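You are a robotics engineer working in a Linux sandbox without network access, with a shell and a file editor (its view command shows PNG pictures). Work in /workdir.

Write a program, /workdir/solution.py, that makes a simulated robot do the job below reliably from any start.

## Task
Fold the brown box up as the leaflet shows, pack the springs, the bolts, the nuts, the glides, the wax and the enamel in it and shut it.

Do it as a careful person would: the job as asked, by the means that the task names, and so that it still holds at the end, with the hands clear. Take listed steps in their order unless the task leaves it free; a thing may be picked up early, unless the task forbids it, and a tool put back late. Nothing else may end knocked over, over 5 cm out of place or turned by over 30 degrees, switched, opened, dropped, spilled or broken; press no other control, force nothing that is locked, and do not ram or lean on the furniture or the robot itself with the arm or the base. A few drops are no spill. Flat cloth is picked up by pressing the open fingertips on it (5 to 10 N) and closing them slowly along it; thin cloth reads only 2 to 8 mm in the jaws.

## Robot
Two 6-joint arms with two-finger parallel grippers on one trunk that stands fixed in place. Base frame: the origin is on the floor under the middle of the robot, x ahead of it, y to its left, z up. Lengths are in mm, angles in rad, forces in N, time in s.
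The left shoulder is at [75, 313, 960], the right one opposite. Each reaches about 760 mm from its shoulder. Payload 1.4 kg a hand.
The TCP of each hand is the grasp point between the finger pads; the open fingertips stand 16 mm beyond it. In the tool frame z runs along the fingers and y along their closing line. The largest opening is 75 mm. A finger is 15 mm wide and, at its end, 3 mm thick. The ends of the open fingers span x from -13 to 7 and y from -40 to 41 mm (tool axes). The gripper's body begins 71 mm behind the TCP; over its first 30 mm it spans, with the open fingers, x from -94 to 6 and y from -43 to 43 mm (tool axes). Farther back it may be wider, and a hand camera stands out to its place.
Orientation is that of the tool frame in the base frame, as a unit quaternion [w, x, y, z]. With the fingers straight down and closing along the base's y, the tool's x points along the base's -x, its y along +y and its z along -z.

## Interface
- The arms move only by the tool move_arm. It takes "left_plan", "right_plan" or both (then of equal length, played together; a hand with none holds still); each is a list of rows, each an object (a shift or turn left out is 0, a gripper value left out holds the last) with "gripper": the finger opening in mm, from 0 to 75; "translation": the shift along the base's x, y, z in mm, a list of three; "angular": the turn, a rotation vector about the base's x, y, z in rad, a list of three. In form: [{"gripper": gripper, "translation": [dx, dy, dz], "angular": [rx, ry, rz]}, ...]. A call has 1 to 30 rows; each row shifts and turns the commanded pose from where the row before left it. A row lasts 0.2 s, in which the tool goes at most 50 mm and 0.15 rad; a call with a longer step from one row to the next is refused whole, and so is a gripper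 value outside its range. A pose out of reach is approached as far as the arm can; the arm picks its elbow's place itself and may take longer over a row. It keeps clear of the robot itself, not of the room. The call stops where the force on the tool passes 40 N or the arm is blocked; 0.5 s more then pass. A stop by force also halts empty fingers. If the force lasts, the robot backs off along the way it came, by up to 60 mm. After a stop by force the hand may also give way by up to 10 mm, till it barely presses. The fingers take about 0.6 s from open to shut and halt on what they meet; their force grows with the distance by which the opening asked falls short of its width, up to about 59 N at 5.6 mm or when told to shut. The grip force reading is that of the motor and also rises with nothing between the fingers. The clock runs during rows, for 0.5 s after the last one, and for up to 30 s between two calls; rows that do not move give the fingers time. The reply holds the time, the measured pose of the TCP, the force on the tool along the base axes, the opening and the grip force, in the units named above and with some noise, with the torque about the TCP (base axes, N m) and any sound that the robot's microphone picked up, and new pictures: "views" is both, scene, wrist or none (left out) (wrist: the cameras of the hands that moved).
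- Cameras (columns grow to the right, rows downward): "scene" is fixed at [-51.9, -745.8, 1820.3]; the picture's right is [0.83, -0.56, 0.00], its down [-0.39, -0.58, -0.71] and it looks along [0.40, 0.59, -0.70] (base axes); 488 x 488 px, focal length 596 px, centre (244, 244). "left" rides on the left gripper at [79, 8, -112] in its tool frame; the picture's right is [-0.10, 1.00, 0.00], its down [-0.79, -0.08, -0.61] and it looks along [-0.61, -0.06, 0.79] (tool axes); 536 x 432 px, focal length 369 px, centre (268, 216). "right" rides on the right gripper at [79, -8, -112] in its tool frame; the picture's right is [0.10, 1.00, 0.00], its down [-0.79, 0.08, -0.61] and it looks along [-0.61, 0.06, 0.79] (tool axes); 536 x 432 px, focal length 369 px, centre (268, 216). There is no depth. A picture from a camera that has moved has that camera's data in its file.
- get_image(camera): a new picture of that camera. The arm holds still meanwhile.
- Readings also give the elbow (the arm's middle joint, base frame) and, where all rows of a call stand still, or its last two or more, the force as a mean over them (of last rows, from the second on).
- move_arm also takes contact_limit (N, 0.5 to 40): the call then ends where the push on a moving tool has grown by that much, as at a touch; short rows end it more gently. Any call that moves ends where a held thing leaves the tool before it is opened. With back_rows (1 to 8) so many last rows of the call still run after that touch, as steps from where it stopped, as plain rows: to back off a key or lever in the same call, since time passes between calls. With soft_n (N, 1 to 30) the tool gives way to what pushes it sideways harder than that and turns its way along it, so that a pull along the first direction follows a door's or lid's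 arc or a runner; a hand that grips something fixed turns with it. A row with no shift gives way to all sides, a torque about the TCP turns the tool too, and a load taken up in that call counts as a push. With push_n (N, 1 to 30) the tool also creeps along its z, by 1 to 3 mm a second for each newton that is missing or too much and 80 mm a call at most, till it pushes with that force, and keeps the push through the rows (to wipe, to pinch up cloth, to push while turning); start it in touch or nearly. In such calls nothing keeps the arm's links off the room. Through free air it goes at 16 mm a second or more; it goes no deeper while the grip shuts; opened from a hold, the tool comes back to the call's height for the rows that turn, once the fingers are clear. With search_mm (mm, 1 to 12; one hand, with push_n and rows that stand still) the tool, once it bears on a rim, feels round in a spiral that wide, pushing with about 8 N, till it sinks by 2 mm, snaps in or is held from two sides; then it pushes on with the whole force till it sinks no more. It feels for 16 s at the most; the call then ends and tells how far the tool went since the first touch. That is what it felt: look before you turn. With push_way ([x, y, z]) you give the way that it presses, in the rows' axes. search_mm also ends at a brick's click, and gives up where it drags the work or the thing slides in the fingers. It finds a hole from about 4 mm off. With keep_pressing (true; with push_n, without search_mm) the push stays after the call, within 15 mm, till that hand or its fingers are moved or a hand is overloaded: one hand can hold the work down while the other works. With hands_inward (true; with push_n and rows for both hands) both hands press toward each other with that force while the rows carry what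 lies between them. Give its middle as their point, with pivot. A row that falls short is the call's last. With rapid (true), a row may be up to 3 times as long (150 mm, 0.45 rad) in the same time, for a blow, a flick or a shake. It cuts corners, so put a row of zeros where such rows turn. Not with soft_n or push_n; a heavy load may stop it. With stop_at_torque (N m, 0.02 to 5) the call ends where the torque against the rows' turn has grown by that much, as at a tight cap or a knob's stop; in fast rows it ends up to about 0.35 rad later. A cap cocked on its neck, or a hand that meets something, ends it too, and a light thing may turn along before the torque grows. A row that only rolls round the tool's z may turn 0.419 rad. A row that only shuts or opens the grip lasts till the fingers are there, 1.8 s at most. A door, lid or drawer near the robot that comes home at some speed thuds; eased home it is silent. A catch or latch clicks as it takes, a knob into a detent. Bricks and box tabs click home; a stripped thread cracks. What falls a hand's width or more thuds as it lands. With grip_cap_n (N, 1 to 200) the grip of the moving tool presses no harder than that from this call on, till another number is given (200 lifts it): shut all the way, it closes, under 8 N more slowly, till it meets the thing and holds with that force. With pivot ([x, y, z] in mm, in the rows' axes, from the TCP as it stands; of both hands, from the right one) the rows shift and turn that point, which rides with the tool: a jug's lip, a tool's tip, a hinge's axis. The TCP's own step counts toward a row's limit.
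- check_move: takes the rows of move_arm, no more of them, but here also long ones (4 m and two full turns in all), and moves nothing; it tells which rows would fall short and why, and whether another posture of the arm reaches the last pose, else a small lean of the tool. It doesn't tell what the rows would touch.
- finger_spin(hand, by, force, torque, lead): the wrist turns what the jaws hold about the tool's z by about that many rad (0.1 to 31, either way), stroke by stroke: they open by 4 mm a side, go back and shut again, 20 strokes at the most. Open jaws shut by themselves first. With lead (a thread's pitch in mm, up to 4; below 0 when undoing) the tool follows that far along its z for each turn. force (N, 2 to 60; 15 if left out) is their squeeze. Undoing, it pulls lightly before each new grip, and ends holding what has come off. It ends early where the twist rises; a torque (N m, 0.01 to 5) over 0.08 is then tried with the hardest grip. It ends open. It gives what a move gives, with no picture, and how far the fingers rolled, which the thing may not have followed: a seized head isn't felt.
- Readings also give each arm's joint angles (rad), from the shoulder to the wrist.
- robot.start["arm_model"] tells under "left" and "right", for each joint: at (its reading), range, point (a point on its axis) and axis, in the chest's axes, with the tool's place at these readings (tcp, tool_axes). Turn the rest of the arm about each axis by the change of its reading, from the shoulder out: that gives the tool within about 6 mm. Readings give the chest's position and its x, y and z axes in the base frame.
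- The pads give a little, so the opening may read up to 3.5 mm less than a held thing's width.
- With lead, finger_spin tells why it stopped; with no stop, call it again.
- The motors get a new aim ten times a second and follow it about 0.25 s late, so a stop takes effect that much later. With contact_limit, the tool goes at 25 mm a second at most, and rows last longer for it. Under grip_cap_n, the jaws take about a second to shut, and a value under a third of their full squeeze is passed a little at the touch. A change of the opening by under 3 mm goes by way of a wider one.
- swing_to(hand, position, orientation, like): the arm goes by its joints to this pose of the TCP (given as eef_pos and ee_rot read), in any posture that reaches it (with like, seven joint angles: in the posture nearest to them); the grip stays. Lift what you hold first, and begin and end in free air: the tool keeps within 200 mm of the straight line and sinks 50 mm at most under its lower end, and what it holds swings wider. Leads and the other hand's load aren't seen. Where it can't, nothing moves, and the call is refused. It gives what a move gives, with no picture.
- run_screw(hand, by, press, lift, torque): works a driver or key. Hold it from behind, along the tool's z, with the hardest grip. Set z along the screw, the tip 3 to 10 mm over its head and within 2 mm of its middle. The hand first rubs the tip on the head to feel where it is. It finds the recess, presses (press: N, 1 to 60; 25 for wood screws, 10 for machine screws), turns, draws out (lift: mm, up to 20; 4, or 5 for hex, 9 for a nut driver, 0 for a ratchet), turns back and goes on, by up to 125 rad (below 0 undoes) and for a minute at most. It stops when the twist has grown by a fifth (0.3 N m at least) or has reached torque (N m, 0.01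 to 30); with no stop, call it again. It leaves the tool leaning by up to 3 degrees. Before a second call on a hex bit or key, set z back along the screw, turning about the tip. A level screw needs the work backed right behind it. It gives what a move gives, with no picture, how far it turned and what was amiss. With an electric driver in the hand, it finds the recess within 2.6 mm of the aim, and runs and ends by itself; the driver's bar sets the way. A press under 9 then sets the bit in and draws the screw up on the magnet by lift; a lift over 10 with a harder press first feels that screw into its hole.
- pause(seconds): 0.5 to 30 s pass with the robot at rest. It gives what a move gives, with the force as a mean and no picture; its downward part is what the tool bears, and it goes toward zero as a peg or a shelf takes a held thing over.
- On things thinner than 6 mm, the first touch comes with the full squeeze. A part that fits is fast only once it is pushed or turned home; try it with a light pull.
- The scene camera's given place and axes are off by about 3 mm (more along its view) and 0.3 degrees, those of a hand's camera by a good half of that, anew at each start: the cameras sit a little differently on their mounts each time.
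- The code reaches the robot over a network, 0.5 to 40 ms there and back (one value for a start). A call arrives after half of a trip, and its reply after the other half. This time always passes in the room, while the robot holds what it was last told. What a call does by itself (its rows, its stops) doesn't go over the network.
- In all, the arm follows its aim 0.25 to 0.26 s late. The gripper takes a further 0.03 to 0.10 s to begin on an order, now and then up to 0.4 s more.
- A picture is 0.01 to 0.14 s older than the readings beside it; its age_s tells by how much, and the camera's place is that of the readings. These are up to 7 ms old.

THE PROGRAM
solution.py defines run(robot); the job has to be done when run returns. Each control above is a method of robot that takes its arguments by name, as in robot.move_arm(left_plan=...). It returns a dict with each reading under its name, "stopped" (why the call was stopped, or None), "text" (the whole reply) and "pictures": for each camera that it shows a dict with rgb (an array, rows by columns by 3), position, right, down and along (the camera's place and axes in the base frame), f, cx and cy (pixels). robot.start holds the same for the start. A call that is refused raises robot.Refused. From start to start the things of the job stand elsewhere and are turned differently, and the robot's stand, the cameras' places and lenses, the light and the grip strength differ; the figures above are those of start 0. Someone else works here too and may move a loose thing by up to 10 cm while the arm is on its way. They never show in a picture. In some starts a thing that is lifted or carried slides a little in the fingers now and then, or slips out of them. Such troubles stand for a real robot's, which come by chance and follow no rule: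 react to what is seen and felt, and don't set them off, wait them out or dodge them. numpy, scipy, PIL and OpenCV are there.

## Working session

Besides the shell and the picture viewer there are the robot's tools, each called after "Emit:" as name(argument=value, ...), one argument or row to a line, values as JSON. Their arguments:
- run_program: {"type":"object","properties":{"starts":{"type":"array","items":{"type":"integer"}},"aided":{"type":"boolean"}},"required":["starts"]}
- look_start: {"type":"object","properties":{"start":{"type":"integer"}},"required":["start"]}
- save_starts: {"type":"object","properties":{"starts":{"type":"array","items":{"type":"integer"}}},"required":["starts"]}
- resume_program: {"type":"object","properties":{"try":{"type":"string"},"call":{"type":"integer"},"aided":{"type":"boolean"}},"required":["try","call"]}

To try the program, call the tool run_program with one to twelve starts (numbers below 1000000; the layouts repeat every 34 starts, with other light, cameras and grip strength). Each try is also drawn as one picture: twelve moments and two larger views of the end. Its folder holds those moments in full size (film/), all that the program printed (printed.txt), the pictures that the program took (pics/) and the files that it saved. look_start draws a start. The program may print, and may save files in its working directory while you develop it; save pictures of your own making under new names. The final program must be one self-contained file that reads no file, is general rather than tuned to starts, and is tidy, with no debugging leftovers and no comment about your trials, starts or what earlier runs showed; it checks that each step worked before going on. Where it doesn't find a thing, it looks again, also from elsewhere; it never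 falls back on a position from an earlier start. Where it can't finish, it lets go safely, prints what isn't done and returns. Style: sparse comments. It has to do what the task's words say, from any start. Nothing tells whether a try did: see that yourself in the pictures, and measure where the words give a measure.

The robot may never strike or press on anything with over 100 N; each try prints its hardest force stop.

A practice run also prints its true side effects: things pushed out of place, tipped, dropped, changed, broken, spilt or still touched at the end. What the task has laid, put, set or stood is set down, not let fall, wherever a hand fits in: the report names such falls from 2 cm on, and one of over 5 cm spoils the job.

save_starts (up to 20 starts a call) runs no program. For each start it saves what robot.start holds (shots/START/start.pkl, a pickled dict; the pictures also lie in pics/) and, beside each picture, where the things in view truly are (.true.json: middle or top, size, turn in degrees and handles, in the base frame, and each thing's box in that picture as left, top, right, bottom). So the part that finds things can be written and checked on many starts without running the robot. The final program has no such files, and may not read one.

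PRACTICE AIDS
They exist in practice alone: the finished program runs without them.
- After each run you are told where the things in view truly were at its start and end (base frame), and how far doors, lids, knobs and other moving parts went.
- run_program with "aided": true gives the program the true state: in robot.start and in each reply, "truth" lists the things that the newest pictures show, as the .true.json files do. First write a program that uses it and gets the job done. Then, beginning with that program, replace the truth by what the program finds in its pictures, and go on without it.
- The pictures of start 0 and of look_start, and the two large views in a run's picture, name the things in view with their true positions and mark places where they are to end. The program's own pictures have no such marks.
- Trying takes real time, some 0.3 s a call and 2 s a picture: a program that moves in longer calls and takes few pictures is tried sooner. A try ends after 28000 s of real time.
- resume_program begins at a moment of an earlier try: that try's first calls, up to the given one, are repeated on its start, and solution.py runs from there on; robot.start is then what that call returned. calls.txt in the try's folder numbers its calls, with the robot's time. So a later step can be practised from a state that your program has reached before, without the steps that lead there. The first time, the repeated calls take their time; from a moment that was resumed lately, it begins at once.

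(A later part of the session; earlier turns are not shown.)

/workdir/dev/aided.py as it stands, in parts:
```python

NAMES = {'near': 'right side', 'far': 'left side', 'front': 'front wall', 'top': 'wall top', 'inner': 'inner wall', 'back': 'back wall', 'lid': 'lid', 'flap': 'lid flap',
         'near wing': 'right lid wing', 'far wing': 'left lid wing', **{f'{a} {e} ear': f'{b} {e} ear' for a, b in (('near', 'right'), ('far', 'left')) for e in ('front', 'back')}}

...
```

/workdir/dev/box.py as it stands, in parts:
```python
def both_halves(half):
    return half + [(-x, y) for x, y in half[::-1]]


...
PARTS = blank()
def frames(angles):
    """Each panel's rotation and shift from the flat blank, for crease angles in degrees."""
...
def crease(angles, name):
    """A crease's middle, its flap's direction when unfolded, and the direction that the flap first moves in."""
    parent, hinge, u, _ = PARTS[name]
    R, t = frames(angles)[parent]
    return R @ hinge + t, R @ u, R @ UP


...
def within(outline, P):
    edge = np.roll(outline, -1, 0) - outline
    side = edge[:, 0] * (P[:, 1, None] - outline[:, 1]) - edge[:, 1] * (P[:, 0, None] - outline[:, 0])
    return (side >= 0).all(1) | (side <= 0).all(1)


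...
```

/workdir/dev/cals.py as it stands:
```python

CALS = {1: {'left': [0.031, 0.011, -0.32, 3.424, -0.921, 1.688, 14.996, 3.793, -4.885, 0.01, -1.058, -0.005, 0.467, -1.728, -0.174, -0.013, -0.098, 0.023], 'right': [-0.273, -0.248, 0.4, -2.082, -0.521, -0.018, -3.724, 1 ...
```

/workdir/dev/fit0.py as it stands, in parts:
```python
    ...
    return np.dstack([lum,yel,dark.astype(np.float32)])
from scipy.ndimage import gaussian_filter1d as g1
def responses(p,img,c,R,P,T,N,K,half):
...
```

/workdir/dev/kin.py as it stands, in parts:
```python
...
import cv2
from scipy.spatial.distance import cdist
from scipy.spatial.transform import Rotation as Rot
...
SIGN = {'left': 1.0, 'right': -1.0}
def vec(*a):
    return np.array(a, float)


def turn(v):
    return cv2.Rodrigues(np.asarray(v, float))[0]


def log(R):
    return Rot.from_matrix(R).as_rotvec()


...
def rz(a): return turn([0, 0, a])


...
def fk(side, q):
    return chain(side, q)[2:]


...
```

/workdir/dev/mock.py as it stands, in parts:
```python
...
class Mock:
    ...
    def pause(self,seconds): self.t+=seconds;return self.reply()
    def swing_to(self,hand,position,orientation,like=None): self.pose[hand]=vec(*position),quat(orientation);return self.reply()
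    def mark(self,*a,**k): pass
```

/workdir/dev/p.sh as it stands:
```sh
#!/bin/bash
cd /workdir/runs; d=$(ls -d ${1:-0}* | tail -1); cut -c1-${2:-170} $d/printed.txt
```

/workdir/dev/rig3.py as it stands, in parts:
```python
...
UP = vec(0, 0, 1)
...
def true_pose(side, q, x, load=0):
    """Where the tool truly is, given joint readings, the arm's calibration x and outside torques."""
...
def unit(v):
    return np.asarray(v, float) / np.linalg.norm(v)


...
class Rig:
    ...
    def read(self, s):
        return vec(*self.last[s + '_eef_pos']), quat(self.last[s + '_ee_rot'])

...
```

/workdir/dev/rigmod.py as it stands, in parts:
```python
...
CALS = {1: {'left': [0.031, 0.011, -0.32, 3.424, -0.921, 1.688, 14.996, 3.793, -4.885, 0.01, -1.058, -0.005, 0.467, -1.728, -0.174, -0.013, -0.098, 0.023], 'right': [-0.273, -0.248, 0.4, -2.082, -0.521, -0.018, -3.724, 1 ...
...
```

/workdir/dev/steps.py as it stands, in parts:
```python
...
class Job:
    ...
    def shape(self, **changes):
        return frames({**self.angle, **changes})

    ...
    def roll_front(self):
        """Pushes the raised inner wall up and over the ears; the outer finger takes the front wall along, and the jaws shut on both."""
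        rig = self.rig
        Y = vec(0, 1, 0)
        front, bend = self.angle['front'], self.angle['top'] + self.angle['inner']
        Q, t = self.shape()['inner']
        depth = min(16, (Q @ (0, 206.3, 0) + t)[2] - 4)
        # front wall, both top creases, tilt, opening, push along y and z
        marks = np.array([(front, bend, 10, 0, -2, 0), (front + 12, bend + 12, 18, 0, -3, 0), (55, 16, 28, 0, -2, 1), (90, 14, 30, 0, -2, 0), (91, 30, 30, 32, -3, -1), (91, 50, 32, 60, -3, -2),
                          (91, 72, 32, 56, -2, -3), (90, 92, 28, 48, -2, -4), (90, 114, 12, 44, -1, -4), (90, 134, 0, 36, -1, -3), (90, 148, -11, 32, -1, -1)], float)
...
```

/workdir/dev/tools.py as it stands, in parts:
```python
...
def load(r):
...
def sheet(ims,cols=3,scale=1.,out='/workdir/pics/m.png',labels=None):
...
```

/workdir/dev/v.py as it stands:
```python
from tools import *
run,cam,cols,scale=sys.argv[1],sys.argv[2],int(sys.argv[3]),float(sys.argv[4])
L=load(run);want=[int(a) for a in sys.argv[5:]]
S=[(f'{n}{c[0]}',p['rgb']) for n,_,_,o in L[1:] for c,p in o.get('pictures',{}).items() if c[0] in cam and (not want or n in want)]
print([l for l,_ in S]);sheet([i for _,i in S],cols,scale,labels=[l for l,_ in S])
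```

```bash
cd /workdir/dev
./p.sh 047 150 | grep -E "look|checkpoint" | cut -c1-150; cat t4.py t1.py
```

```text
6 look [410.0, 52.0, 752.0] -180.0 0 {}
18 look [410.0, 52.0, 752.0] -180.0 0 {'far': 14.9}
== checkpoint far_up 20
25 look [410.0, 52.0, 752.0] -180.0 0 {}
37 look [410.0, 53.0, 752.0] -180.0 0 {'near': 16.0}
== checkpoint near_up 39
46 look [410.0, 54.0, 752.0] 180.0 0 {}
66 look [411.0, 54.0, 752.0] -180.0 0 {'far': 140.5, 'far front ear': -13.2}
68 look [411.0, 54.0, 752.0] -180.0 0 {'far': 84.2, 'far front ear': -2.7}
== checkpoint far_over 70
75 look [412.0, 54.0, 752.0] -180.0 0 {'far back ear': -2.6}
95 look [413.0, 54.0, 752.0] -180.0 0 {'near': 147.0, 'near front ear': -28.3, 'near back ear': -28.2}
97 look [413.0, 54.0, 752.0] -180.0 0 {'near': 87.6, 'near front ear': -13.3, 'near back ear': -13.3}
== checkpoint near_over 99
105 look [413.0, 54.0, 752.0] -180.0 0 {}
109 look [414.0, 54.0, 752.0] -180.0 0 {'far': 81.8, 'far front ear': 144.9}
111 look [414.0, 54.0, 752.0] -180.0 0 {'far': 79.5, 'far front ear': 86.4}
== checkpoint ear1 113
119 look [414.0, 54.0, 752.0] -180.0 0 {}
125 look [414.0, 54.0, 752.0] -180.0 0 {'near': 84.4, 'near back ear': 148.8}
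127 look [414.0, 54.0, 752.0] -180.0 0 {'near': 83.5, 'near back ear': 88.9}
== checkpoint ear2 129
135 look [414.0, 54.0, 752.0] -180.0 0 {}
140 look [414.0, 54.0, 752.0] -180.0 0 {'near front ear': 146.3}
142 look [414.0, 54.0, 752.0] -179.0 0 {'near front ear': 87.3}
== checkpoint ear3 144
151 look [414.0, 54.0, 752.0] -179.0 0 {}
156 look [414.0, 54.0, 752.0] -179.0 0 {'far': 80.6, 'far back ear': 144.9}
158 look [414.0, 54.0, 752.0] -179.0 0 {'far': 79.6, 'far back ear': 86.4}
== checkpoint ear4 160
164 look [414.0, 54.0, 752.0] -179.0 0 {'far': 92.0, 'far front ear': 82.4}
166 look [414.0, 54.0, 752.0] -179.0 0 {'far': 84.7, 'far front ear': 83.5}
== checkpoint seat1 166
171 look [414.0, 54.0, 752.0] -179.0 0 {'near': 91.9}
173 look [414.0, 54.0, 752.0] -179.0 0 {'near': 88.2}
== checkpoint seat2 173
180 look [414.0, 54.0, 752.0] -179.0 0 {}
188 look [414.0, 54.0, 752.0] -179.0 0 {'front': 3.9, 'top': -1.4, 'inner': -1.0}
198 look [414.0, 54.0, 752.0] -179.0 0 {'front': 11.1, 'top': 0.8, 'inner': 0.9}
== checkpoint inner_up 200
206 look [414.0, 54.0, 752.0] -179.0 0 {}
241 look [415.0, 55.0, 752.0] -179.0 0 {'front': 90.5, 'top': 87.3, 'inner': 74.1, 'near': 90.0, 'near front ear': 90.2, 'far': 89.4, 'far front ear':
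243 look [415.0, 55.0, 752.0] -179.0 0 {'top': 70.1, 'inner': 110.0, 'near': 88.7, 'far': 88.3}
245 look [415.0, 55.0, 752.0] -179.0 0 {'top': 74.2, 'inner': 106.0}
247 look [415.0, 55.0, 752.0] -179.0 0 {'top': 80.9, 'inner': 99.5}
255 look [415.0, 55.0, 752.0] -179.0 0 {'top': 85.5, 'inner': 93.7}
257 look [415.0, 55.0, 752.0] -179.0 0 {}
== checkpoint front 259
267 look [415.0, 56.0, 753.0] -179.0 0 {}
279 look [415.0, 56.0, 752.0] -179.0 0 {'far wing': 16.0}
== checkpoint wing1_up 281
288 look [414.0, 56.0, 753.0] -179.0 0 {}
298 look [415.0, 57.0, 752.0] -179.0 0 {'near wing': 16.2}
== checkpoint wing2_up 300
305 look [415.0, 57.0, 752.0] -179.0 0 {}
316 look [415.0, 58.0, 752.0] -179.0 0 {'flap': 15.9}
== checkpoint flap_up 318
324 look [416.0, 58.0, 753.0] -179.0 0 {}
347 look [416.0, 58.0, 753.0] -179.0 0 {'far wing': 160.6}
349 look [416.0, 58.0, 753.0] -179.0 0 {'far wing': 98.5}
== checkpoint wing1_over 351
358 look [416.0, 59.0, 753.0] -179.0 0 {}
381 look [417.0, 59.0, 753.0] -179.0 0 {'near wing': 157.8}
383 look [417.0, 59.0, 753.0] -179.0 0 {'near wing': 94.7}
== checkpoint wing2_over 385
392 look [417.0, 59.0, 752.0] -179.0 0 {}
414 look [416.0, 60.0, 752.0] -179.0 0 {'flap': 127.6}
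416 look [416.0, 60.0, 752.0] -179.0 0 {'flap': 75.5}
== checkpoint flap_over 418
from tools import *
from fit0 import *
from scipy.optimize import least_squares
MASS=None
def torque(side,q):
    pts,ax,p,R=chain(side,q)
    cs=np.array([(pts[1]+pts[2])/2,(pts[2]+pts[3])/2,(pts[3]+pts[4])/2,pts[4]+R[:,2]*20,pts[4]+R@vec(5,0,70)]);m=vec(1.2,1,.45,.4,.7)*9.81e-3
    t=np.zeros(6)
    for j in range(1,6):
        d=m[j-1:]@(cs[j-1:]-pts[j]);t[j]=-d[1]*ax[j][0]+d[0]*ax[j][1]
    return t
def true_pose(side,q,x,fl):
    t=torque(side,q)
    p,R=fk(side,q+np.radians(x[:6]+fl[:6]*t+fl[6:]*np.tanh(t/.05)))
    B=turn(np.radians(x[9:12]));o=vec(60,300*SIGN[side],920)
    return B@(p-o)+o+x[6:9],B@R
sets=[(f,s,[d for d in pickle.load(open(f'cal_{f}.pkl','rb')) if d['cam']==s]) for f in ('004_start1','004_start11') for s in SIGN]
pri=vec(.5,.7,.7,3,3,3,10,10,10,.2,1,.2,2,2,2,.2,.2,.2)
def res(X):
    out=[]
    for k,(f,side,D) in enumerate(sets):
        x=X[12+18*k:30+18*k]
        for d in D:
            p0,R0=fk(side,d['q']);p,R=true_pose(side,d['q'],x,X[:12])
            c=p+R@(R0.T@(d['c0']-p0)+x[12:15]);Rc=R@turn(np.radians(x[15:]))@R0.T@d['R0']
            e=np.r_[c-d['c'],log(Rc@d['R'].T)/.003]
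            if 'W' not in d: d['W']=np.linalg.inv(np.linalg.cholesky(np.linalg.inv(d['H']+1e-4*np.eye(6))*2+np.diag([.3]*3+[.1]*3)))
            out.append(d['W']@e)
        out.append(x/pri)
    return np.concatenate(out+[X[:12]])
s=least_squares(res,np.zeros(12+72),loss='soft_l1',max_nfev=15)
np.set_printoptions(precision=2)
print(s.cost,s.x[:12])
C={}
for k,(f,side,D) in enumerate(sets): C.setdefault(int(f.split('start')[1]),{})[side]=s.x[12+18*k:30+18*k].round(3).tolist();print(f,side,s.x[12+18*k:30+18*k])
open('cals.py','w').write('\nCALS = %r\n'%C)
from tools import *
from fit0 import *
M=model();res={}
for run in sys.argv[1:]:
    L=load(run);b=[t for t in L[0][3]['truth'] if t['name']=='brown box'][0];Rb=rz(np.radians(b['yaw']+180));cb=vec(*b['centre'][:2],0)
    Mw=(M[0]@Rb.T+cb,M[1]@Rb.T,M[2]@Rb.T,M[3],M[4]);ims=[];out=[]
    for n,name,kw,o in L[2:]:
        for cam,p in o.get('pictures',{}).items():
            if cam=='scene': continue
            c,R=campose(p);f=fit(p,c,R,Mw)
            sd=np.sqrt(np.diag(np.linalg.inv(f['H']+1e-6*np.eye(6))))
            q=np.delete(o[cam+'_joint angles'],2);Rt=quat(o[cam+'_ee_rot'])
            print(n,cam,f['inl'],f['vis'],'dc',f['c']-c,'drot tool',np.degrees(Rt.T@log(f['R']@R.T)),'sd',sd[:3],np.degrees(q))
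            out.append(dict(cam=cam,q=q,c0=c,R0=R,tcp=vec(*o[cam+'_eef_pos']),Rt=Rt,**f))
            im=p['rgb'].copy()
            for (u,v),w in zip(f['uv'],f['w']): cv2.circle(im,(int(round(u)),int(round(v))),1,(0,255,0) if w>.3 else (255,0,0),-1)
            ims.append(im)
    pickle.dump(out,open(f'/workdir/dev/cal_{run}.pkl','wb'))
sheet(ims[::5],3)
```

```bash
cd /workdir/dev; python3 v.py 047 lr 4 .75 6 18 25 37 46 68 75 97 105 111 119 127 135 142 151 158; cat cals.py
```

```text
['6l', '18l', '25l', '37l', '46l', '68l', '75l', '97l', '105l', '111l', '119r', '127r', '135l', '142l', '151r', '158r']

CALS = {1: {'left': [0.031, 0.011, -0.32, 3.424, -0.921, 1.688, 14.996, 3.793, -4.885, 0.01, -1.058, -0.005, 0.467, -1.728, -0.174, -0.013, -0.098, 0.023], 'right': [-0.273, -0.248, 0.4, -2.082, -0.521, -0.018, -3.724, 1.153, 3.07, -0.028, -0.698, -0.039, 3.624, -0.29, -3.514, -0.018, 0.134, 0.005]}, 11: {'left': [-0.162, 0.166, 0.117, -1.337, -0.911, -0.907, -1.438, 0.142, -1.036, 0.132, -1.404, 0.026, 1.382, 0.589, 0.779, 0.011, 0.028, -0.007], 'right': [0.168, 0.117, -0.101, 1.529, 1.737, -4.171, 9.408, 6.713, -1.807, -0.079, -1.044, 0.025, 2.994, 1.94, 0.174, 0.085, 0.035, -0.045]}}
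```

View /workdir/pics/m.png

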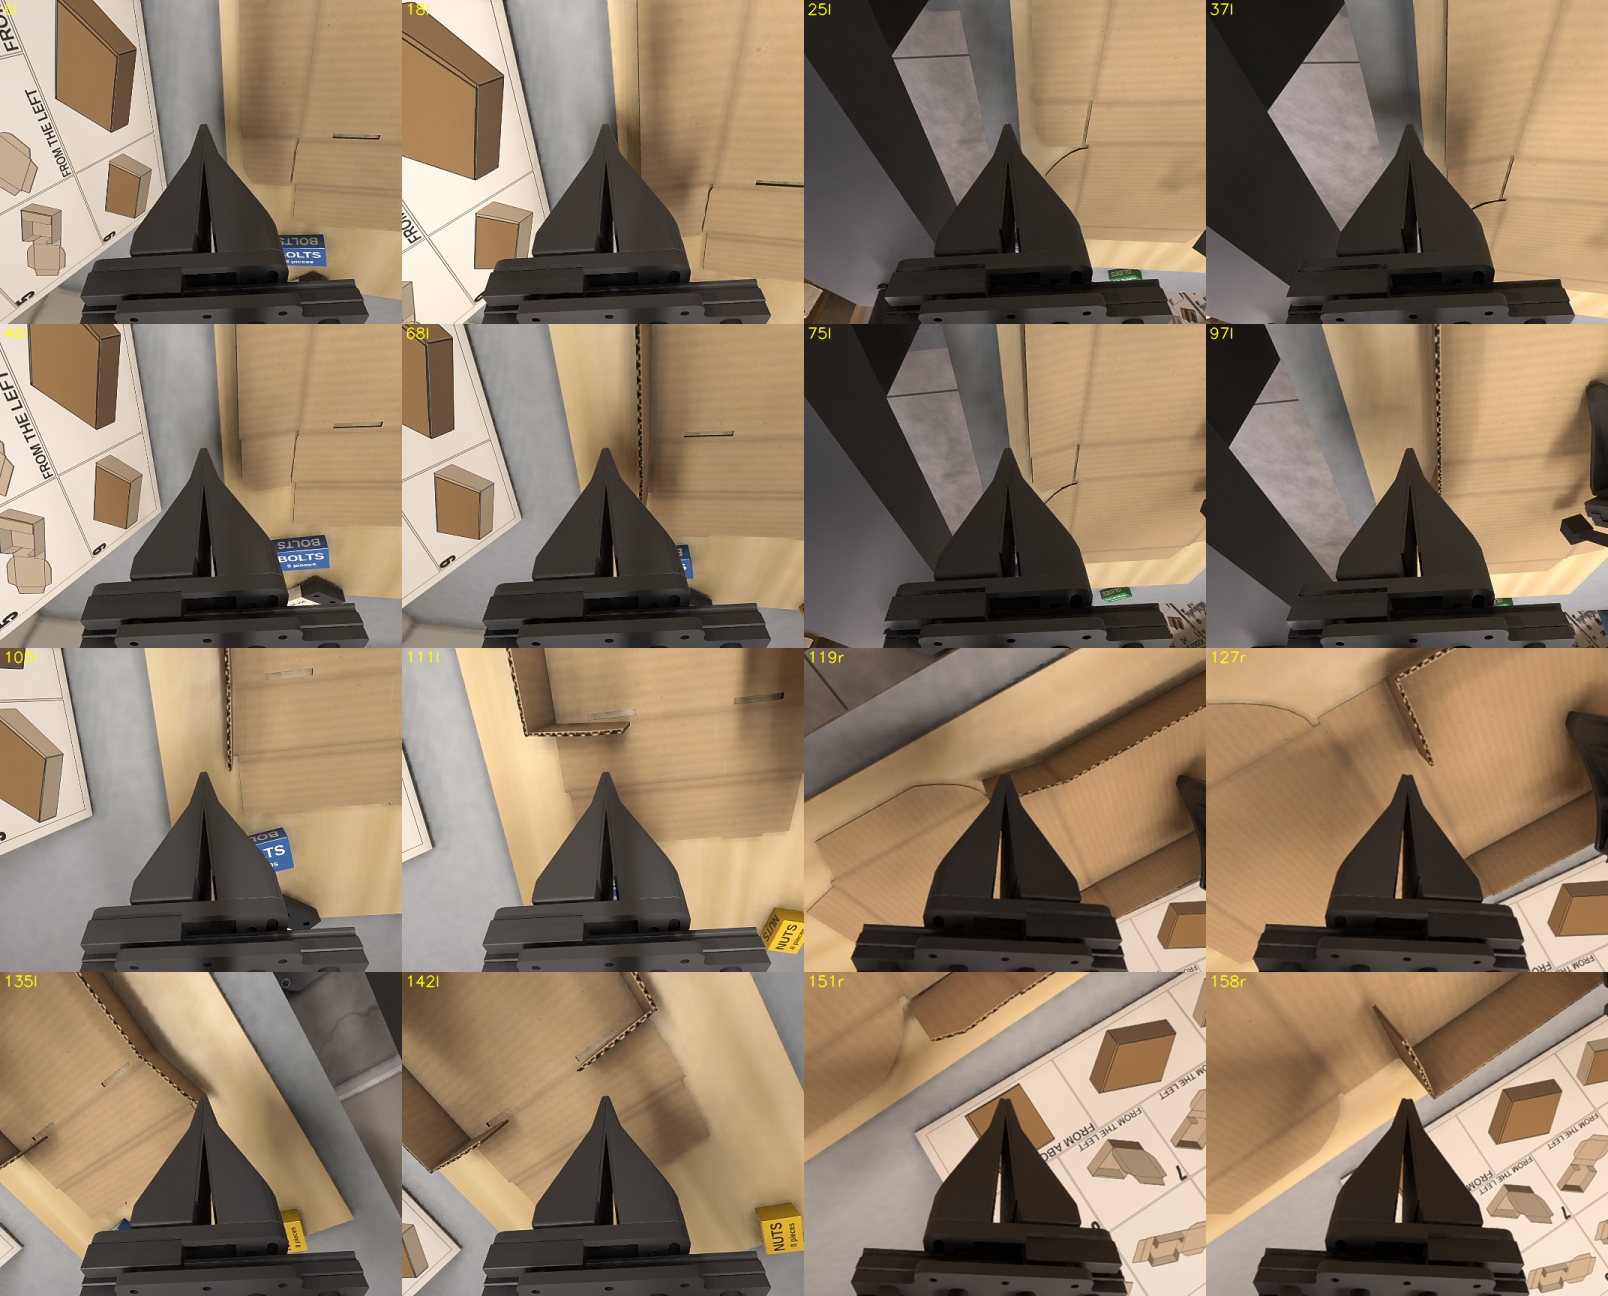

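```bash
cd /workdir/dev; python3 v.py 047 lr 4 .75 166 173 180 198 206 257 267 279 288 298 305 316 324 349 383 416
```

```text
['166l', '173l', '180l', '198l', '206l', '257l', '267r', '279r', '288r', '298r', '305r', '316r', '324r', '349r', '383r', '416r']
```

View /workdir/pics/m.png

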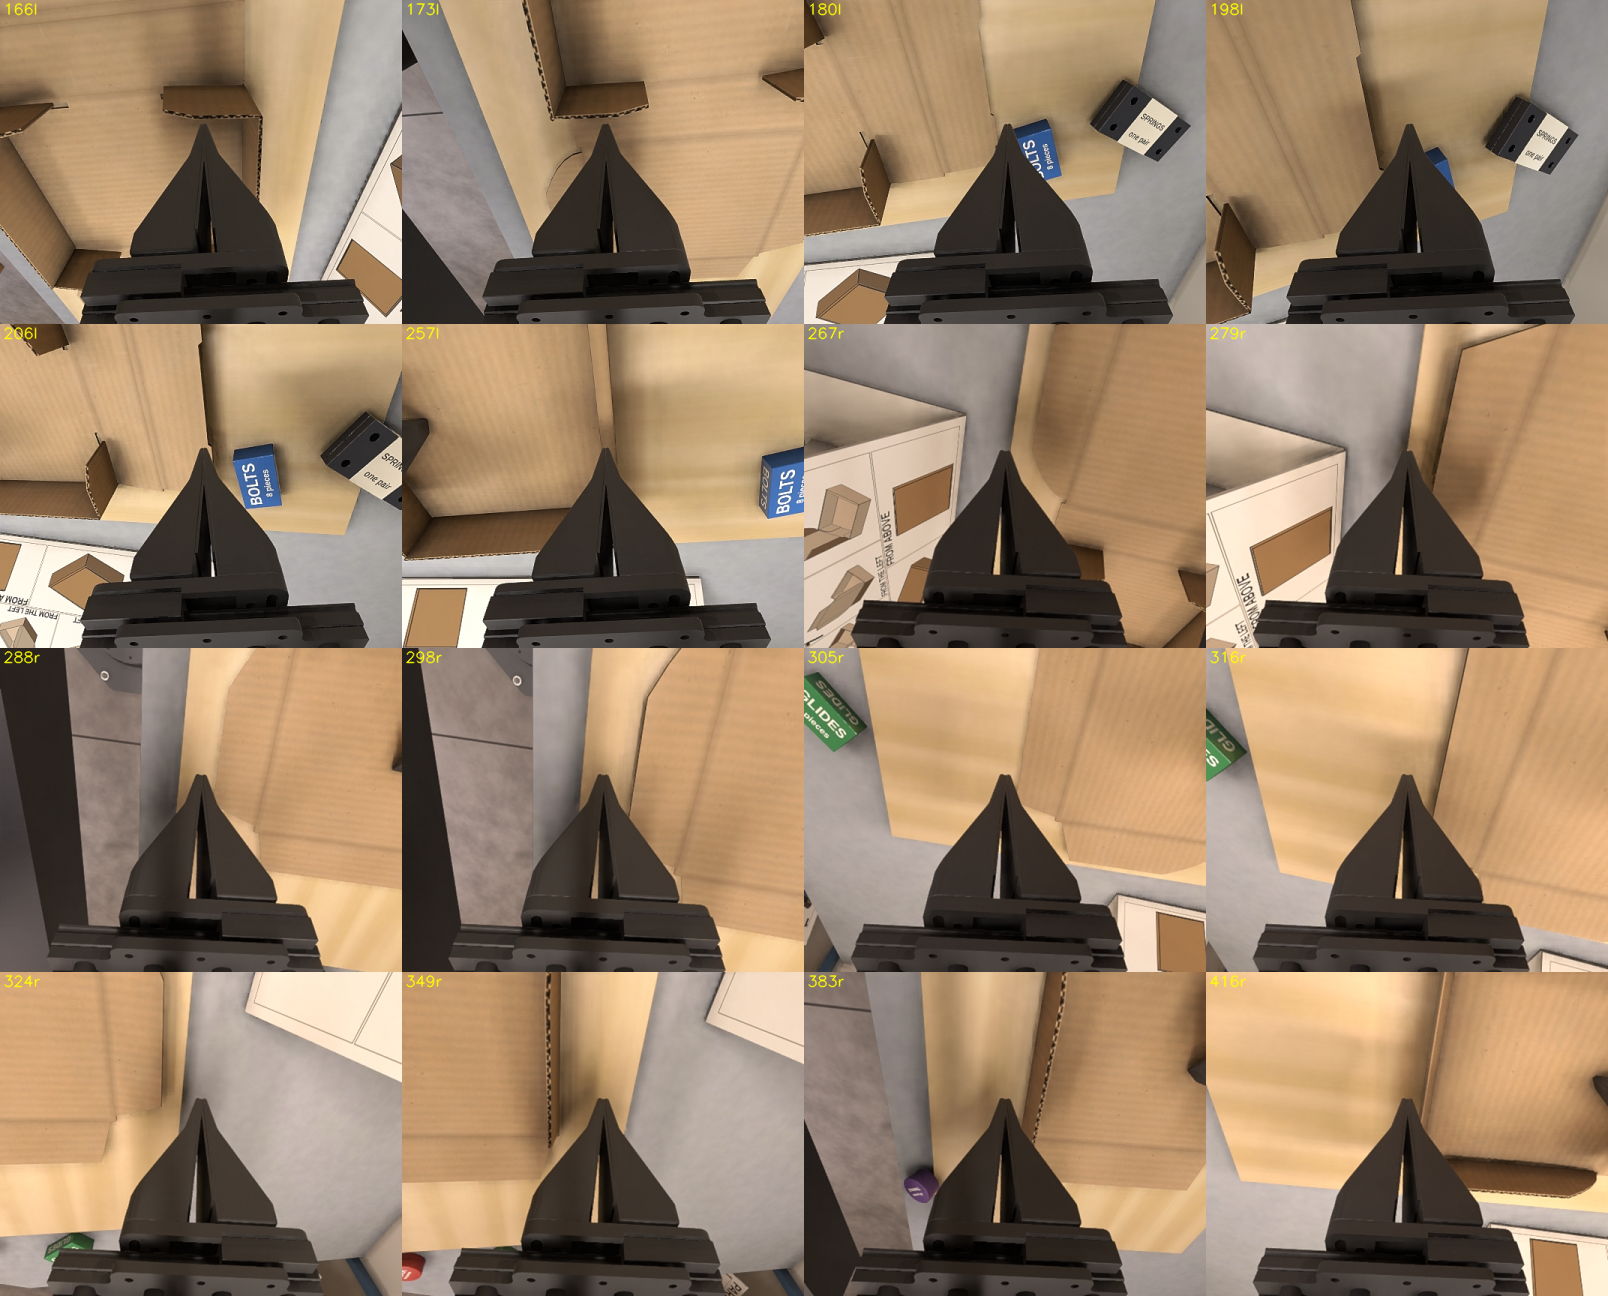

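```bash
cd /workdir/dev; cat > t12.py <<'E'
from tools import *
L=load('047');P={(n,c):p['rgb'] for n,_,_,o in L for c,p in o.get('pictures',{}).items()}
ims=[P[305,'right'],P[180,'left'],P[180,'scene']]
for k,c in ((3,'left'),(7,'right'),(14,'scene')):
    ims.append(pickle.load(open(f'/workdir/shots/{k}/start.pkl','rb'))['pictures'][c]['rgb'])
out=[]
for im in ims:
    f=np.log(cv2.GaussianBlur(im.astype(np.float32),(0,0),1)+8)
    a=f[...,0]-f[...,1];b=f[...,1]-f[...,2]
    g=lambda x,lo,hi:np.clip((x-lo)/(hi-lo)*255,0,255).astype(np.uint8)
    out+=[im,g(a,0,.4),g(b,0,.6),g(a-.4*b,-.1,.2)]
sheet(out,4,.7)
E
python3 t12.py
```

```text
(no output)
```

View /workdir/pics/m.png

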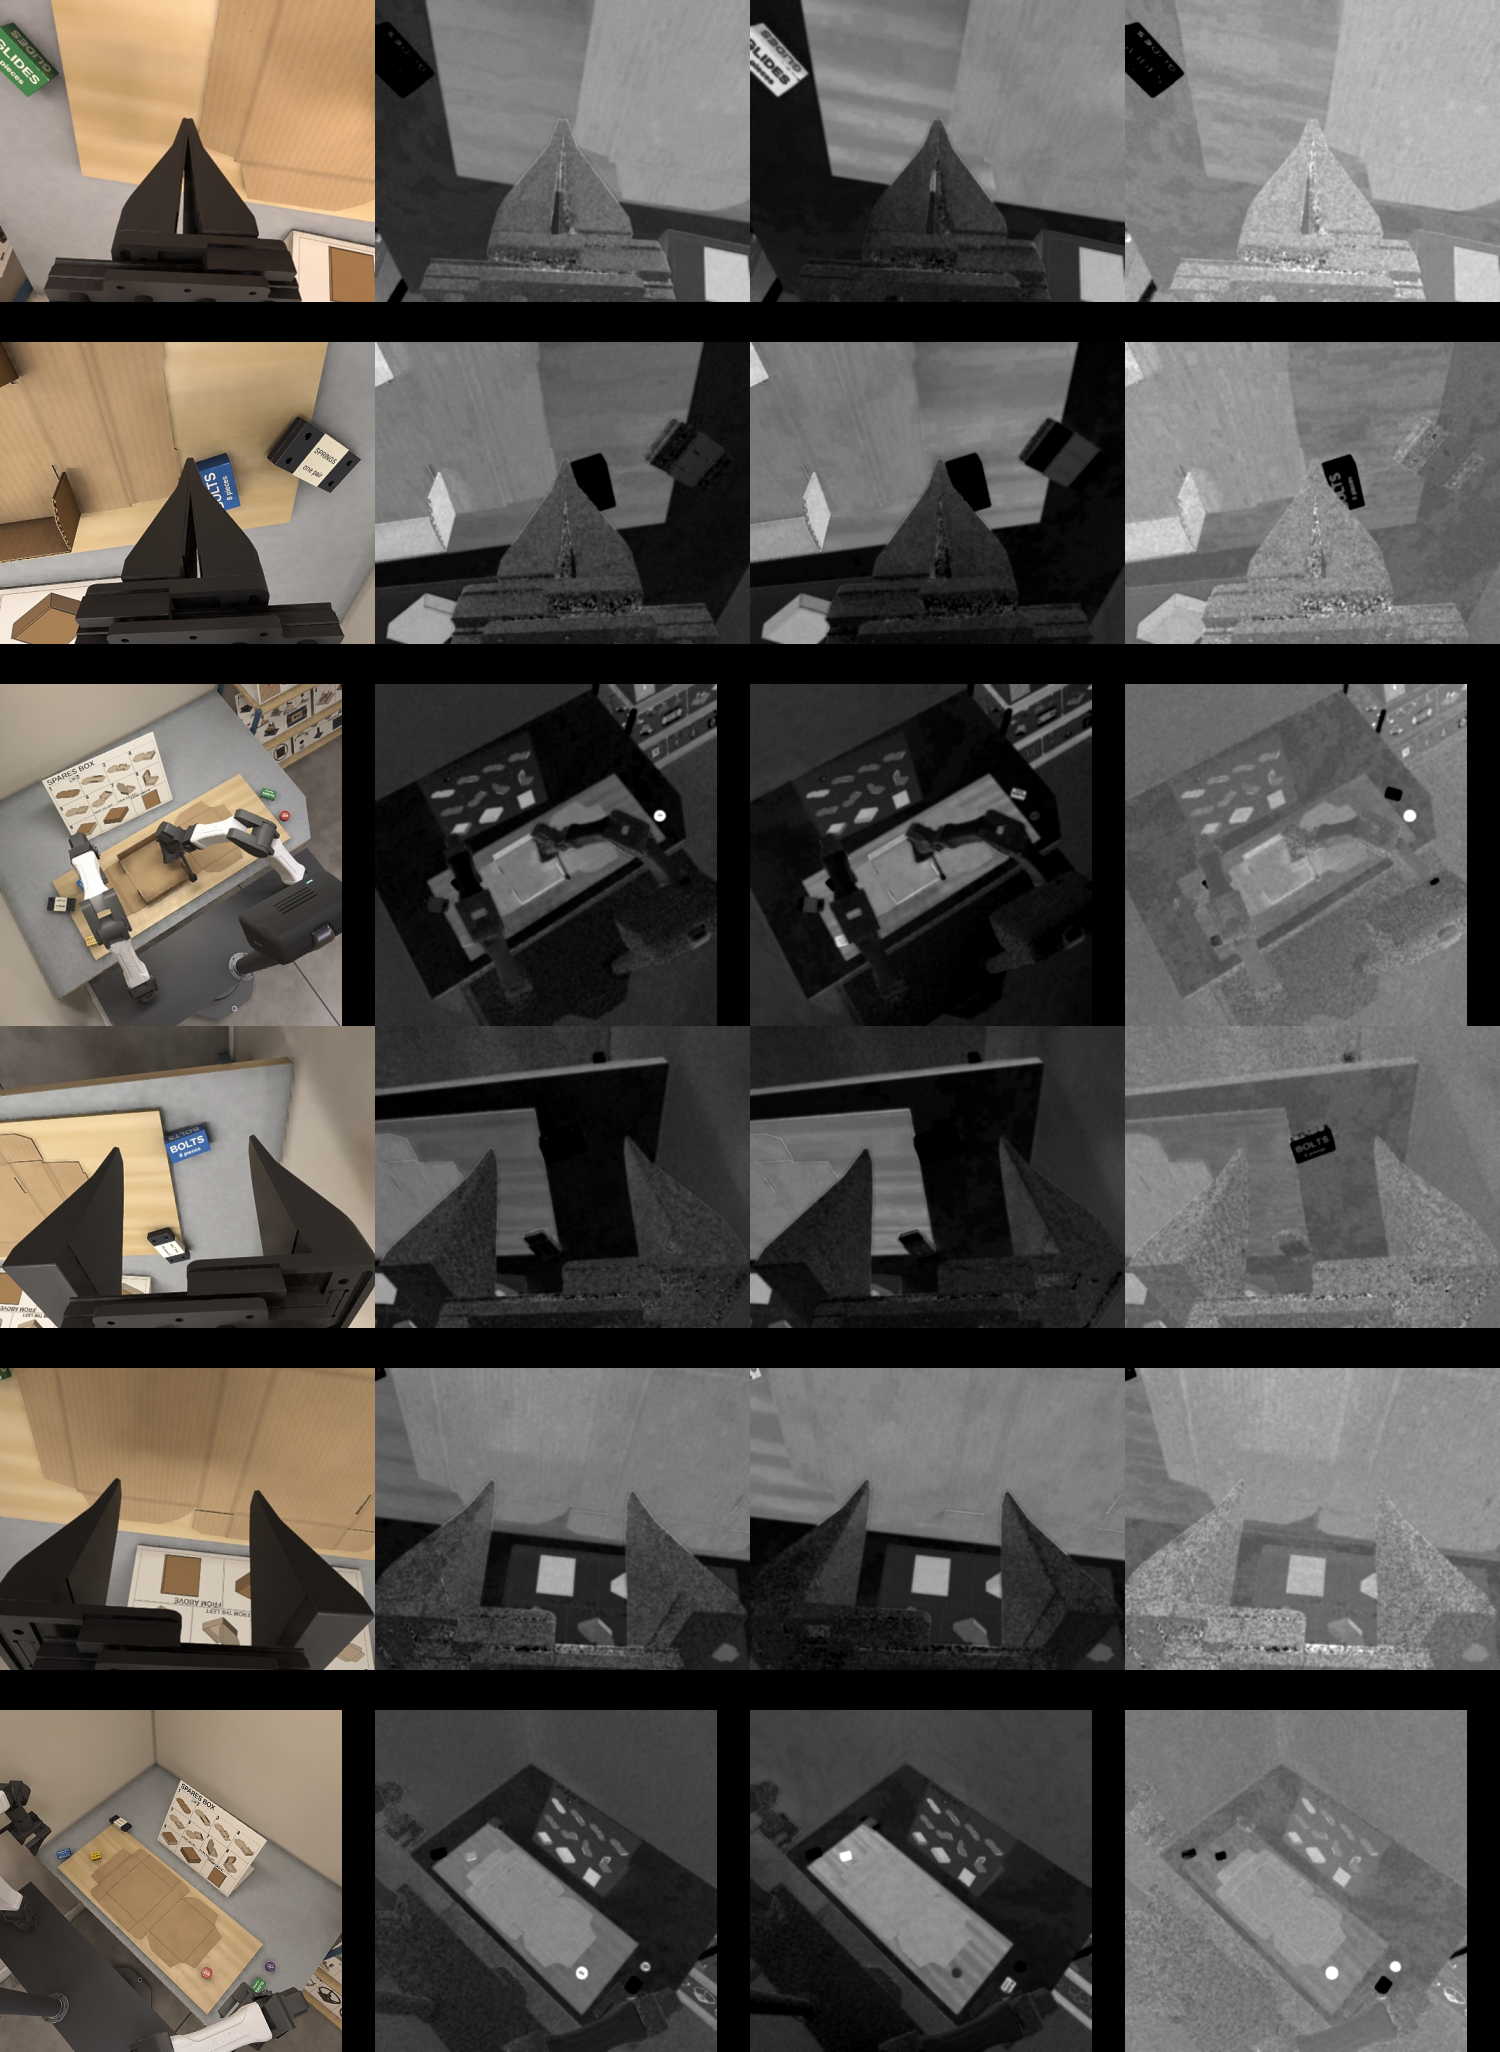

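```bash
cd /workdir/dev; cat > see.py <<'E'


CUT, FOLD, BOARD = range(3)
BOARD_OUTLINE = np.array(both_halves([(170, -511.6), (170, 347.3)]))
NAMES = list(PARTS)
PARENT = np.array([NAMES.index(PARTS[n][0] or n) for n in NAMES])
MOVES = np.linalg.matrix_power(np.eye(len(NAMES)) + np.eye(len(NAMES))[PARENT], 4) > 0


def edge_samples(step=8):
    """Points along the blank's cut edges and creases and the board's rim: place, tangent, outward normal, panel, kind."""
    rows = []

    def on_crease(a, b, name):
        _, hinge, u, _ = PARTS[name]
        return name != 'base' and abs((np.array([a, b]) - hinge[:2]) @ u[:2]).max() < .1

    for k, (name, outline) in enumerate([(n, PARTS[n][3]) for n in NAMES] + [(None, BOARD_OUTLINE)]):
        for a, b in zip(outline, np.roll(outline, -1, 0)):
            if name and any(on_crease(a, b, n) for n in NAMES if PARTS[n][0] == name):
                continue
            kind = BOARD if not name else FOLD if on_crease(a, b, name) else CUT
            t, n = unit(b - a), int(np.linalg.norm(b - a) / step)
            rows += [(*a + (b - a) * (j + .5) / n, 1.5 * bool(name), *t, 0, t[1], -t[0], 0, k * bool(name), kind) for j in range(n)]
    rows = np.array(rows)
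    return rows[:, :3], rows[:, 3:6], rows[:, 6:9], rows[:, 9].astype(int), rows[:, 10].astype(int)


EDGE_P, EDGE_T, EDGE_N, EDGE_PANEL, EDGE_KIND = edge_samples()


def dot(a, b):
    return (a * b).sum(-1)


class View:
    """A picture with its camera's place c and axes R in the base frame, known to within `doubt` (mm, degrees)."""

    def __init__(self, picture, c, R, doubt, arms=()):
        self.rgb, self.c, self.R, self.doubt = picture['rgb'], c, R, doubt
        self.f, self.centre = picture['f'], vec(picture['cx'], picture['cy']) - .5
        light = np.log(self.rgb.astype(np.float32) + 8)
        red, yellow = light[..., 0] - light[..., 1], light[..., 1] - light[..., 2]
        dark = (self.rgb.max(2) < 105) & (cv2.blur(red + yellow, (5, 5)) < .4)
        hidden = cv2.dilate(cv2.morphologyEx(dark.astype(np.uint8), cv2.MORPH_OPEN, np.ones((5, 5))), np.ones((7, 7)))
        for balls in arms:
            uv, depth = self.project(balls[:, :3])
            for (u, v), z, r in zip(uv, depth, balls[:, 3]):
                if z > 2 * r:
                    cv2.circle(hidden, (int(u), int(v)), int(self.f * r / z * .9), 1, -1)
        self.planes = np.dstack([light.mean(2), red, yellow + red / 2, hidden]).astype(np.float32)

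    def project(self, P):
        d = (P - self.c) @ self.R
        return self.centre + self.f * d[..., :2] / np.maximum(d[..., 2:], 1), d[..., 2]

    def slope(self, P):
        """Pixels per mm: how the pictures of points follow them."""
        d = (P - self.c) @ self.R
        z = np.maximum(d[:, 2], 1)[:, None, None]
        return self.f / z * (self.R.T[:2] - d[:, :2, None] * self.R[:, 2] / z)

    def inside(self, uv, margin=3):
        return ((uv > margin) & (uv < vec(*self.rgb.shape[1::-1]) - 1 - margin)).all(-1)

    def sample(self, uv):
        uv = uv.astype(np.float32)
        return cv2.remap(self.planes, uv[..., 0], uv[..., 1], cv2.INTER_LINEAR, borderMode=cv2.BORDER_CONSTANT, borderValue=(4, 0, 0, 1))


def covered(placed, P, eye):
    """Whether a panel stands between each point and the eye."""
    hit = np.zeros(len(P), bool)
    length = np.linalg.norm(eye - P, axis=1)
    for name, (Q, t) in placed.items():
        a, b = (P - t) @ Q, (eye - t) @ Q
        k = (1.5 - a[:, 2]) / (b[2] - a[:, 2] + 1e-9)
        m = np.flatnonzero((k * length > 4) & (k < 1))
        hit[m] |= within(PARTS[name][3], a[m] + k[m, None] * (b - a[m]))
    return hit


class Edges:
    """The model's visible edges in one view, and how edge-like the picture is up to `half` pixels to either side."""

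    def __init__(self, view, o, F, angles, chosen, half):
        placed = frames(angles)
        Qs, ts = [np.array([placed[n][i] for n in NAMES]) for i in (0, 1)]
        k = np.flatnonzero(chosen)
        panel, kind = EDGE_PANEL[k], EDGE_KIND[k]
        P, T, N = [np.einsum('nij,nj->ni', Qs[panel], a[k]) for a in (EDGE_P, EDGE_T, EDGE_N)]
        P += ts[panel]
        eye = F.T @ (view.c - o)
        up, under = Qs[panel, :, 2], Qs[PARENT[panel], :, 2]
        face = np.sign(dot(eye - P, up))
        cut_face = (kind == CUT) & (dot(eye - P, N) > 0)
        bend = dot(up, under)
        inner = (face > 0) & (dot(eye - P, under) > 0)
        corner = (up + under) * np.where(inner, 1.5 / (1.001 + bend), -1.5 / np.sqrt(2.001 + 2 * bend))[:, None]
        P += corner * (kind == FOLD)[:, None] + up * (1.5 * face * ((kind == CUT) & ~cut_face))[:, None]
        uv, depth = view.project(P @ F.T + o)
        m = np.flatnonzero(view.inside(uv) & (depth > 60))
        m = m[~covered(placed, P[m], eye)]
        slope = view.slope(P[m] @ F.T + o) @ F
        along = np.einsum('nij,nj->ni', slope, T[m])
        stride = np.linalg.norm(along, axis=1)
        along /= stride[:, None]
        across = along[:, ::-1] * (1, -1)
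        across *= np.sign(np.einsum('ni,nij,nj->n', across, slope, N[m]) + 1e-9)[:, None]
        self.view, self.index, self.P, self.uv, self.across, self.half = view, k[m], P[m], uv[m], across, half
        self.pull = np.einsum('ni,nij->nj', across, slope)
        self.weight = np.minimum(stride * .8, 1)
        self.joints = [(Qs[j] @ PARTS[n][1] + ts[j], Qs[j] @ np.cross(PARTS[n][2], UP)) for j, n in enumerate(NAMES)]
        self.eye = eye
        self.score = np.zeros((len(m), 2 * half + 1))
        self.clear = np.zeros(len(m), bool)
        if len(m):
            width = abs(dot(self.pull, up[m])) * 3 * cut_face[m]
            self.measure(along, kind[m], width, (kind[m] == FOLD) & (bend[m] > .93), abs(dot(self.pull, N[m])))

    def measure(self, along, kind, width, flat, scale):
        pad = 10
        offsets = np.arange(-self.half - pad, self.half + pad + 1)
        line = self.uv[:, None] + offsets[:, None] * self.across[:, None]
        light, red, yellow, hidden = np.mean([self.view.sample(line + a * along[:, None]) for a in (-4, -2, 0, 2, 4)], 0).transpose(2, 0, 1)
        step = np.hypot(smooth(light, 1.1, 1, order=1) / .025, np.minimum(smooth(red, 1.3, 1, order=1), 0) / .012)
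        step[kind == BOARD] = -smooth(yellow[kind == BOARD], 1.2, 1, order=1) / .04
        sizes = vec(1.2, 1.8, 2.7, 4)
        size = sizes[abs(np.log((scale[:, None] + .01) * 1.8 / sizes)).argmin(1)]
        for s in set(size[flat]):
            m = flat & (size == s)
            step[m] = smooth(light[m] - light[m].mean(1, keepdims=True), s, 1, order=2) * s * s / .015
        step = np.maximum(step, 0)
        hidden = smooth(hidden, 1.5, 1) > .02
        step = (step / (1 + step) * ~hidden).astype(np.float32)
        rows, cols = np.mgrid[:len(step), pad:len(offsets) - pad].astype(np.float32)
        apart = np.where(width > .7, np.clip(width, 2.2, 14), 0)[:, None].astype(np.float32) / 2
        self.score = (cv2.remap(step, cols - apart, rows, cv2.INTER_LINEAR) + cv2.remap(step, cols + apart, rows, cv2.INTER_LINEAR)) / 2
        self.clear = ~hidden[:, pad + self.half]

    def box_rates(self):
        """Pixels by which each edge moves per mm or degree: the box's shift and turn, then each crease."""
        rates = np.array([dot(self.pull, np.cross(axis, self.P - hinge)) for hinge, axis in self.joints]).T * MOVES[EDGE_PANEL[self.index]]
        rates[:, 0] = np.cross(self.P, self.pull)[:, 2]
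        return np.c_[self.pull[:, :2], np.radians(rates)]

    def camera_rates(self):
        return -np.c_[self.pull, np.radians(np.cross(self.P - self.eye, self.pull))]

    def peaks(self, window):
        """For each point the offset of the best edge within its window, and its weight."""
        offsets = np.arange(-self.half, self.half + 1)
        k = (self.score * np.exp(-.5 * (offsets / np.reshape(window, (-1, 1))) ** 2))[:, 1:-1].argmax(1) + 1
        for _ in range(2):
            a, b, c = [self.score[np.arange(len(k)), k + j] for j in (-1, 0, 1)]
            k = np.clip(k + (c > b) - (a > b) * 1, 1, 2 * self.half - 1)
        a, b, c = [self.score[np.arange(len(k)), k + j] for j in (-1, 0, 1)]
        return offsets[k] + np.clip(.5 * (a - c) / np.minimum(a - 2 * b + c, -1e-6), -1, 1), self.weight * self.clear * np.clip(3 * b - .75, 0, 1)

    def support(self, shifts=None):
        """How well the picture bears the edges out, also for several sets of pixel shifts."""
        if shifts is None:
            return (self.weight * self.clear) @ (self.score.max(1) - .45)
        k = np.clip(np.rint(shifts).astype(int) + self.half, 0, 2 * self.half)
        return self.score[np.arange(len(self.score)), k] @ self.weight
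E
python3 - <<'E'
s=open('/workdir/dev/kin.py').read()
if 'gaussian_filter1d' not in s:
    s=s.replace("from scipy.spatial.distance","from scipy.ndimage import gaussian_filter1d as smooth\nfrom scipy.optimize import least_squares\nfrom scipy.spatial.distance")
    open('/workdir/dev/kin.py','w').write(s)
E
cat > lib.py <<'E'
from tools import *
import time
for f in ('kin','cals','rig3','box','see'): exec(compile(open(f'/workdir/dev/{f}.py').read(),f+'.py','exec'))
TN={'near': 'right side', 'far': 'left side', 'front': 'front wall', 'top': 'wall top', 'inner': 'inner wall', 'back': 'back wall', 'lid': 'lid', 'flap': 'lid flap',
         'near wing': 'right lid wing', 'far wing': 'left lid wing', **{f'{a} {e} ear': f'{b} {e} ear' for a, b in (('near', 'right'), ('far', 'left')) for e in ('front', 'back')}}
def campose(p): return vec(*p['position']),np.array([p['right'],p['down'],p['along']]).T
def handcam(s,o,x):
    q=np.delete(o[s+'_joint angles'],2);c0,C0=campose(o['pictures'][s])
    p0,R0=fk(s,q);p,R=true_pose(s,q,x)
    return p+R@(R0.T@(c0-p0)+x[12:15]),R@turn(np.radians(x[15:]))@R0.T@C0
def looks(run):
    T={};ang={n:0. for n in PARTS}
    for n,name,kw,o in load(run):
        if name=='mark':
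            yield n,kw['label'],None,None,None,None;continue
        for t in o.get('truth',[]) or []: T[t['name'].replace('brown box ','')]=t
        if o.get('pictures'):
            for k,v in TN.items():
                if v in T: ang[k]=T[v]['now']
            b=T['brown box']
            yield n,None,o,vec(*b['centre'][:2],751),rz(np.radians(b['yaw']+180)),dict(ang)
def draw(e,z=2):
    im=cv2.resize(e.view.rgb,None,fx=z,fy=z,interpolation=cv2.INTER_CUBIC)
    d,w=e.peaks(3)
    for (u,v),ww,c,k in zip((e.uv+.5)*z-.5,w/e.weight,e.clear,EDGE_KIND[e.index]):
        if c: cv2.circle(im,(int(round(u)),int(round(v))),1,[(0,255,0),(0,120,255),(255,0,255)][k] if ww>.3 else (255,0,0),-1)
    return im
E
cat > t13.py <<'E'
from lib import *
want=[int(a) for a in sys.argv[1:]];ims=[]
for n,lab,o,O,F,ang in looks('047'):
    if o is None or n not in want: continue
    for s in SIGN:
        if s in o['pictures']:
            t=time.time();v=View(o['pictures'][s],*handcam(s,o,vec(*CALS[1][s])),(.5,.15));t1=time.time()
            e=Edges(v,O,F,ang,EDGE_KIND>=0,6);print(n,len(e.P),t1-t,time.time()-t1);ims.append(draw(e,1.5))
sheet(ims,2)
E
python3 t13.py 18 111 127 166 257 416
```

```text
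18 149 0.0698859691619873 0.014482498168945312
111 220 0.04831290245056152 0.014914274215698242
127 256 0.034842491149902344 0.015362262725830078
166 382 0.04767799377441406 0.018154382705688477
257 186 0.04080629348754883 0.013042688369750977
416 160 0.03216838836669922 0.011426448822021484
```

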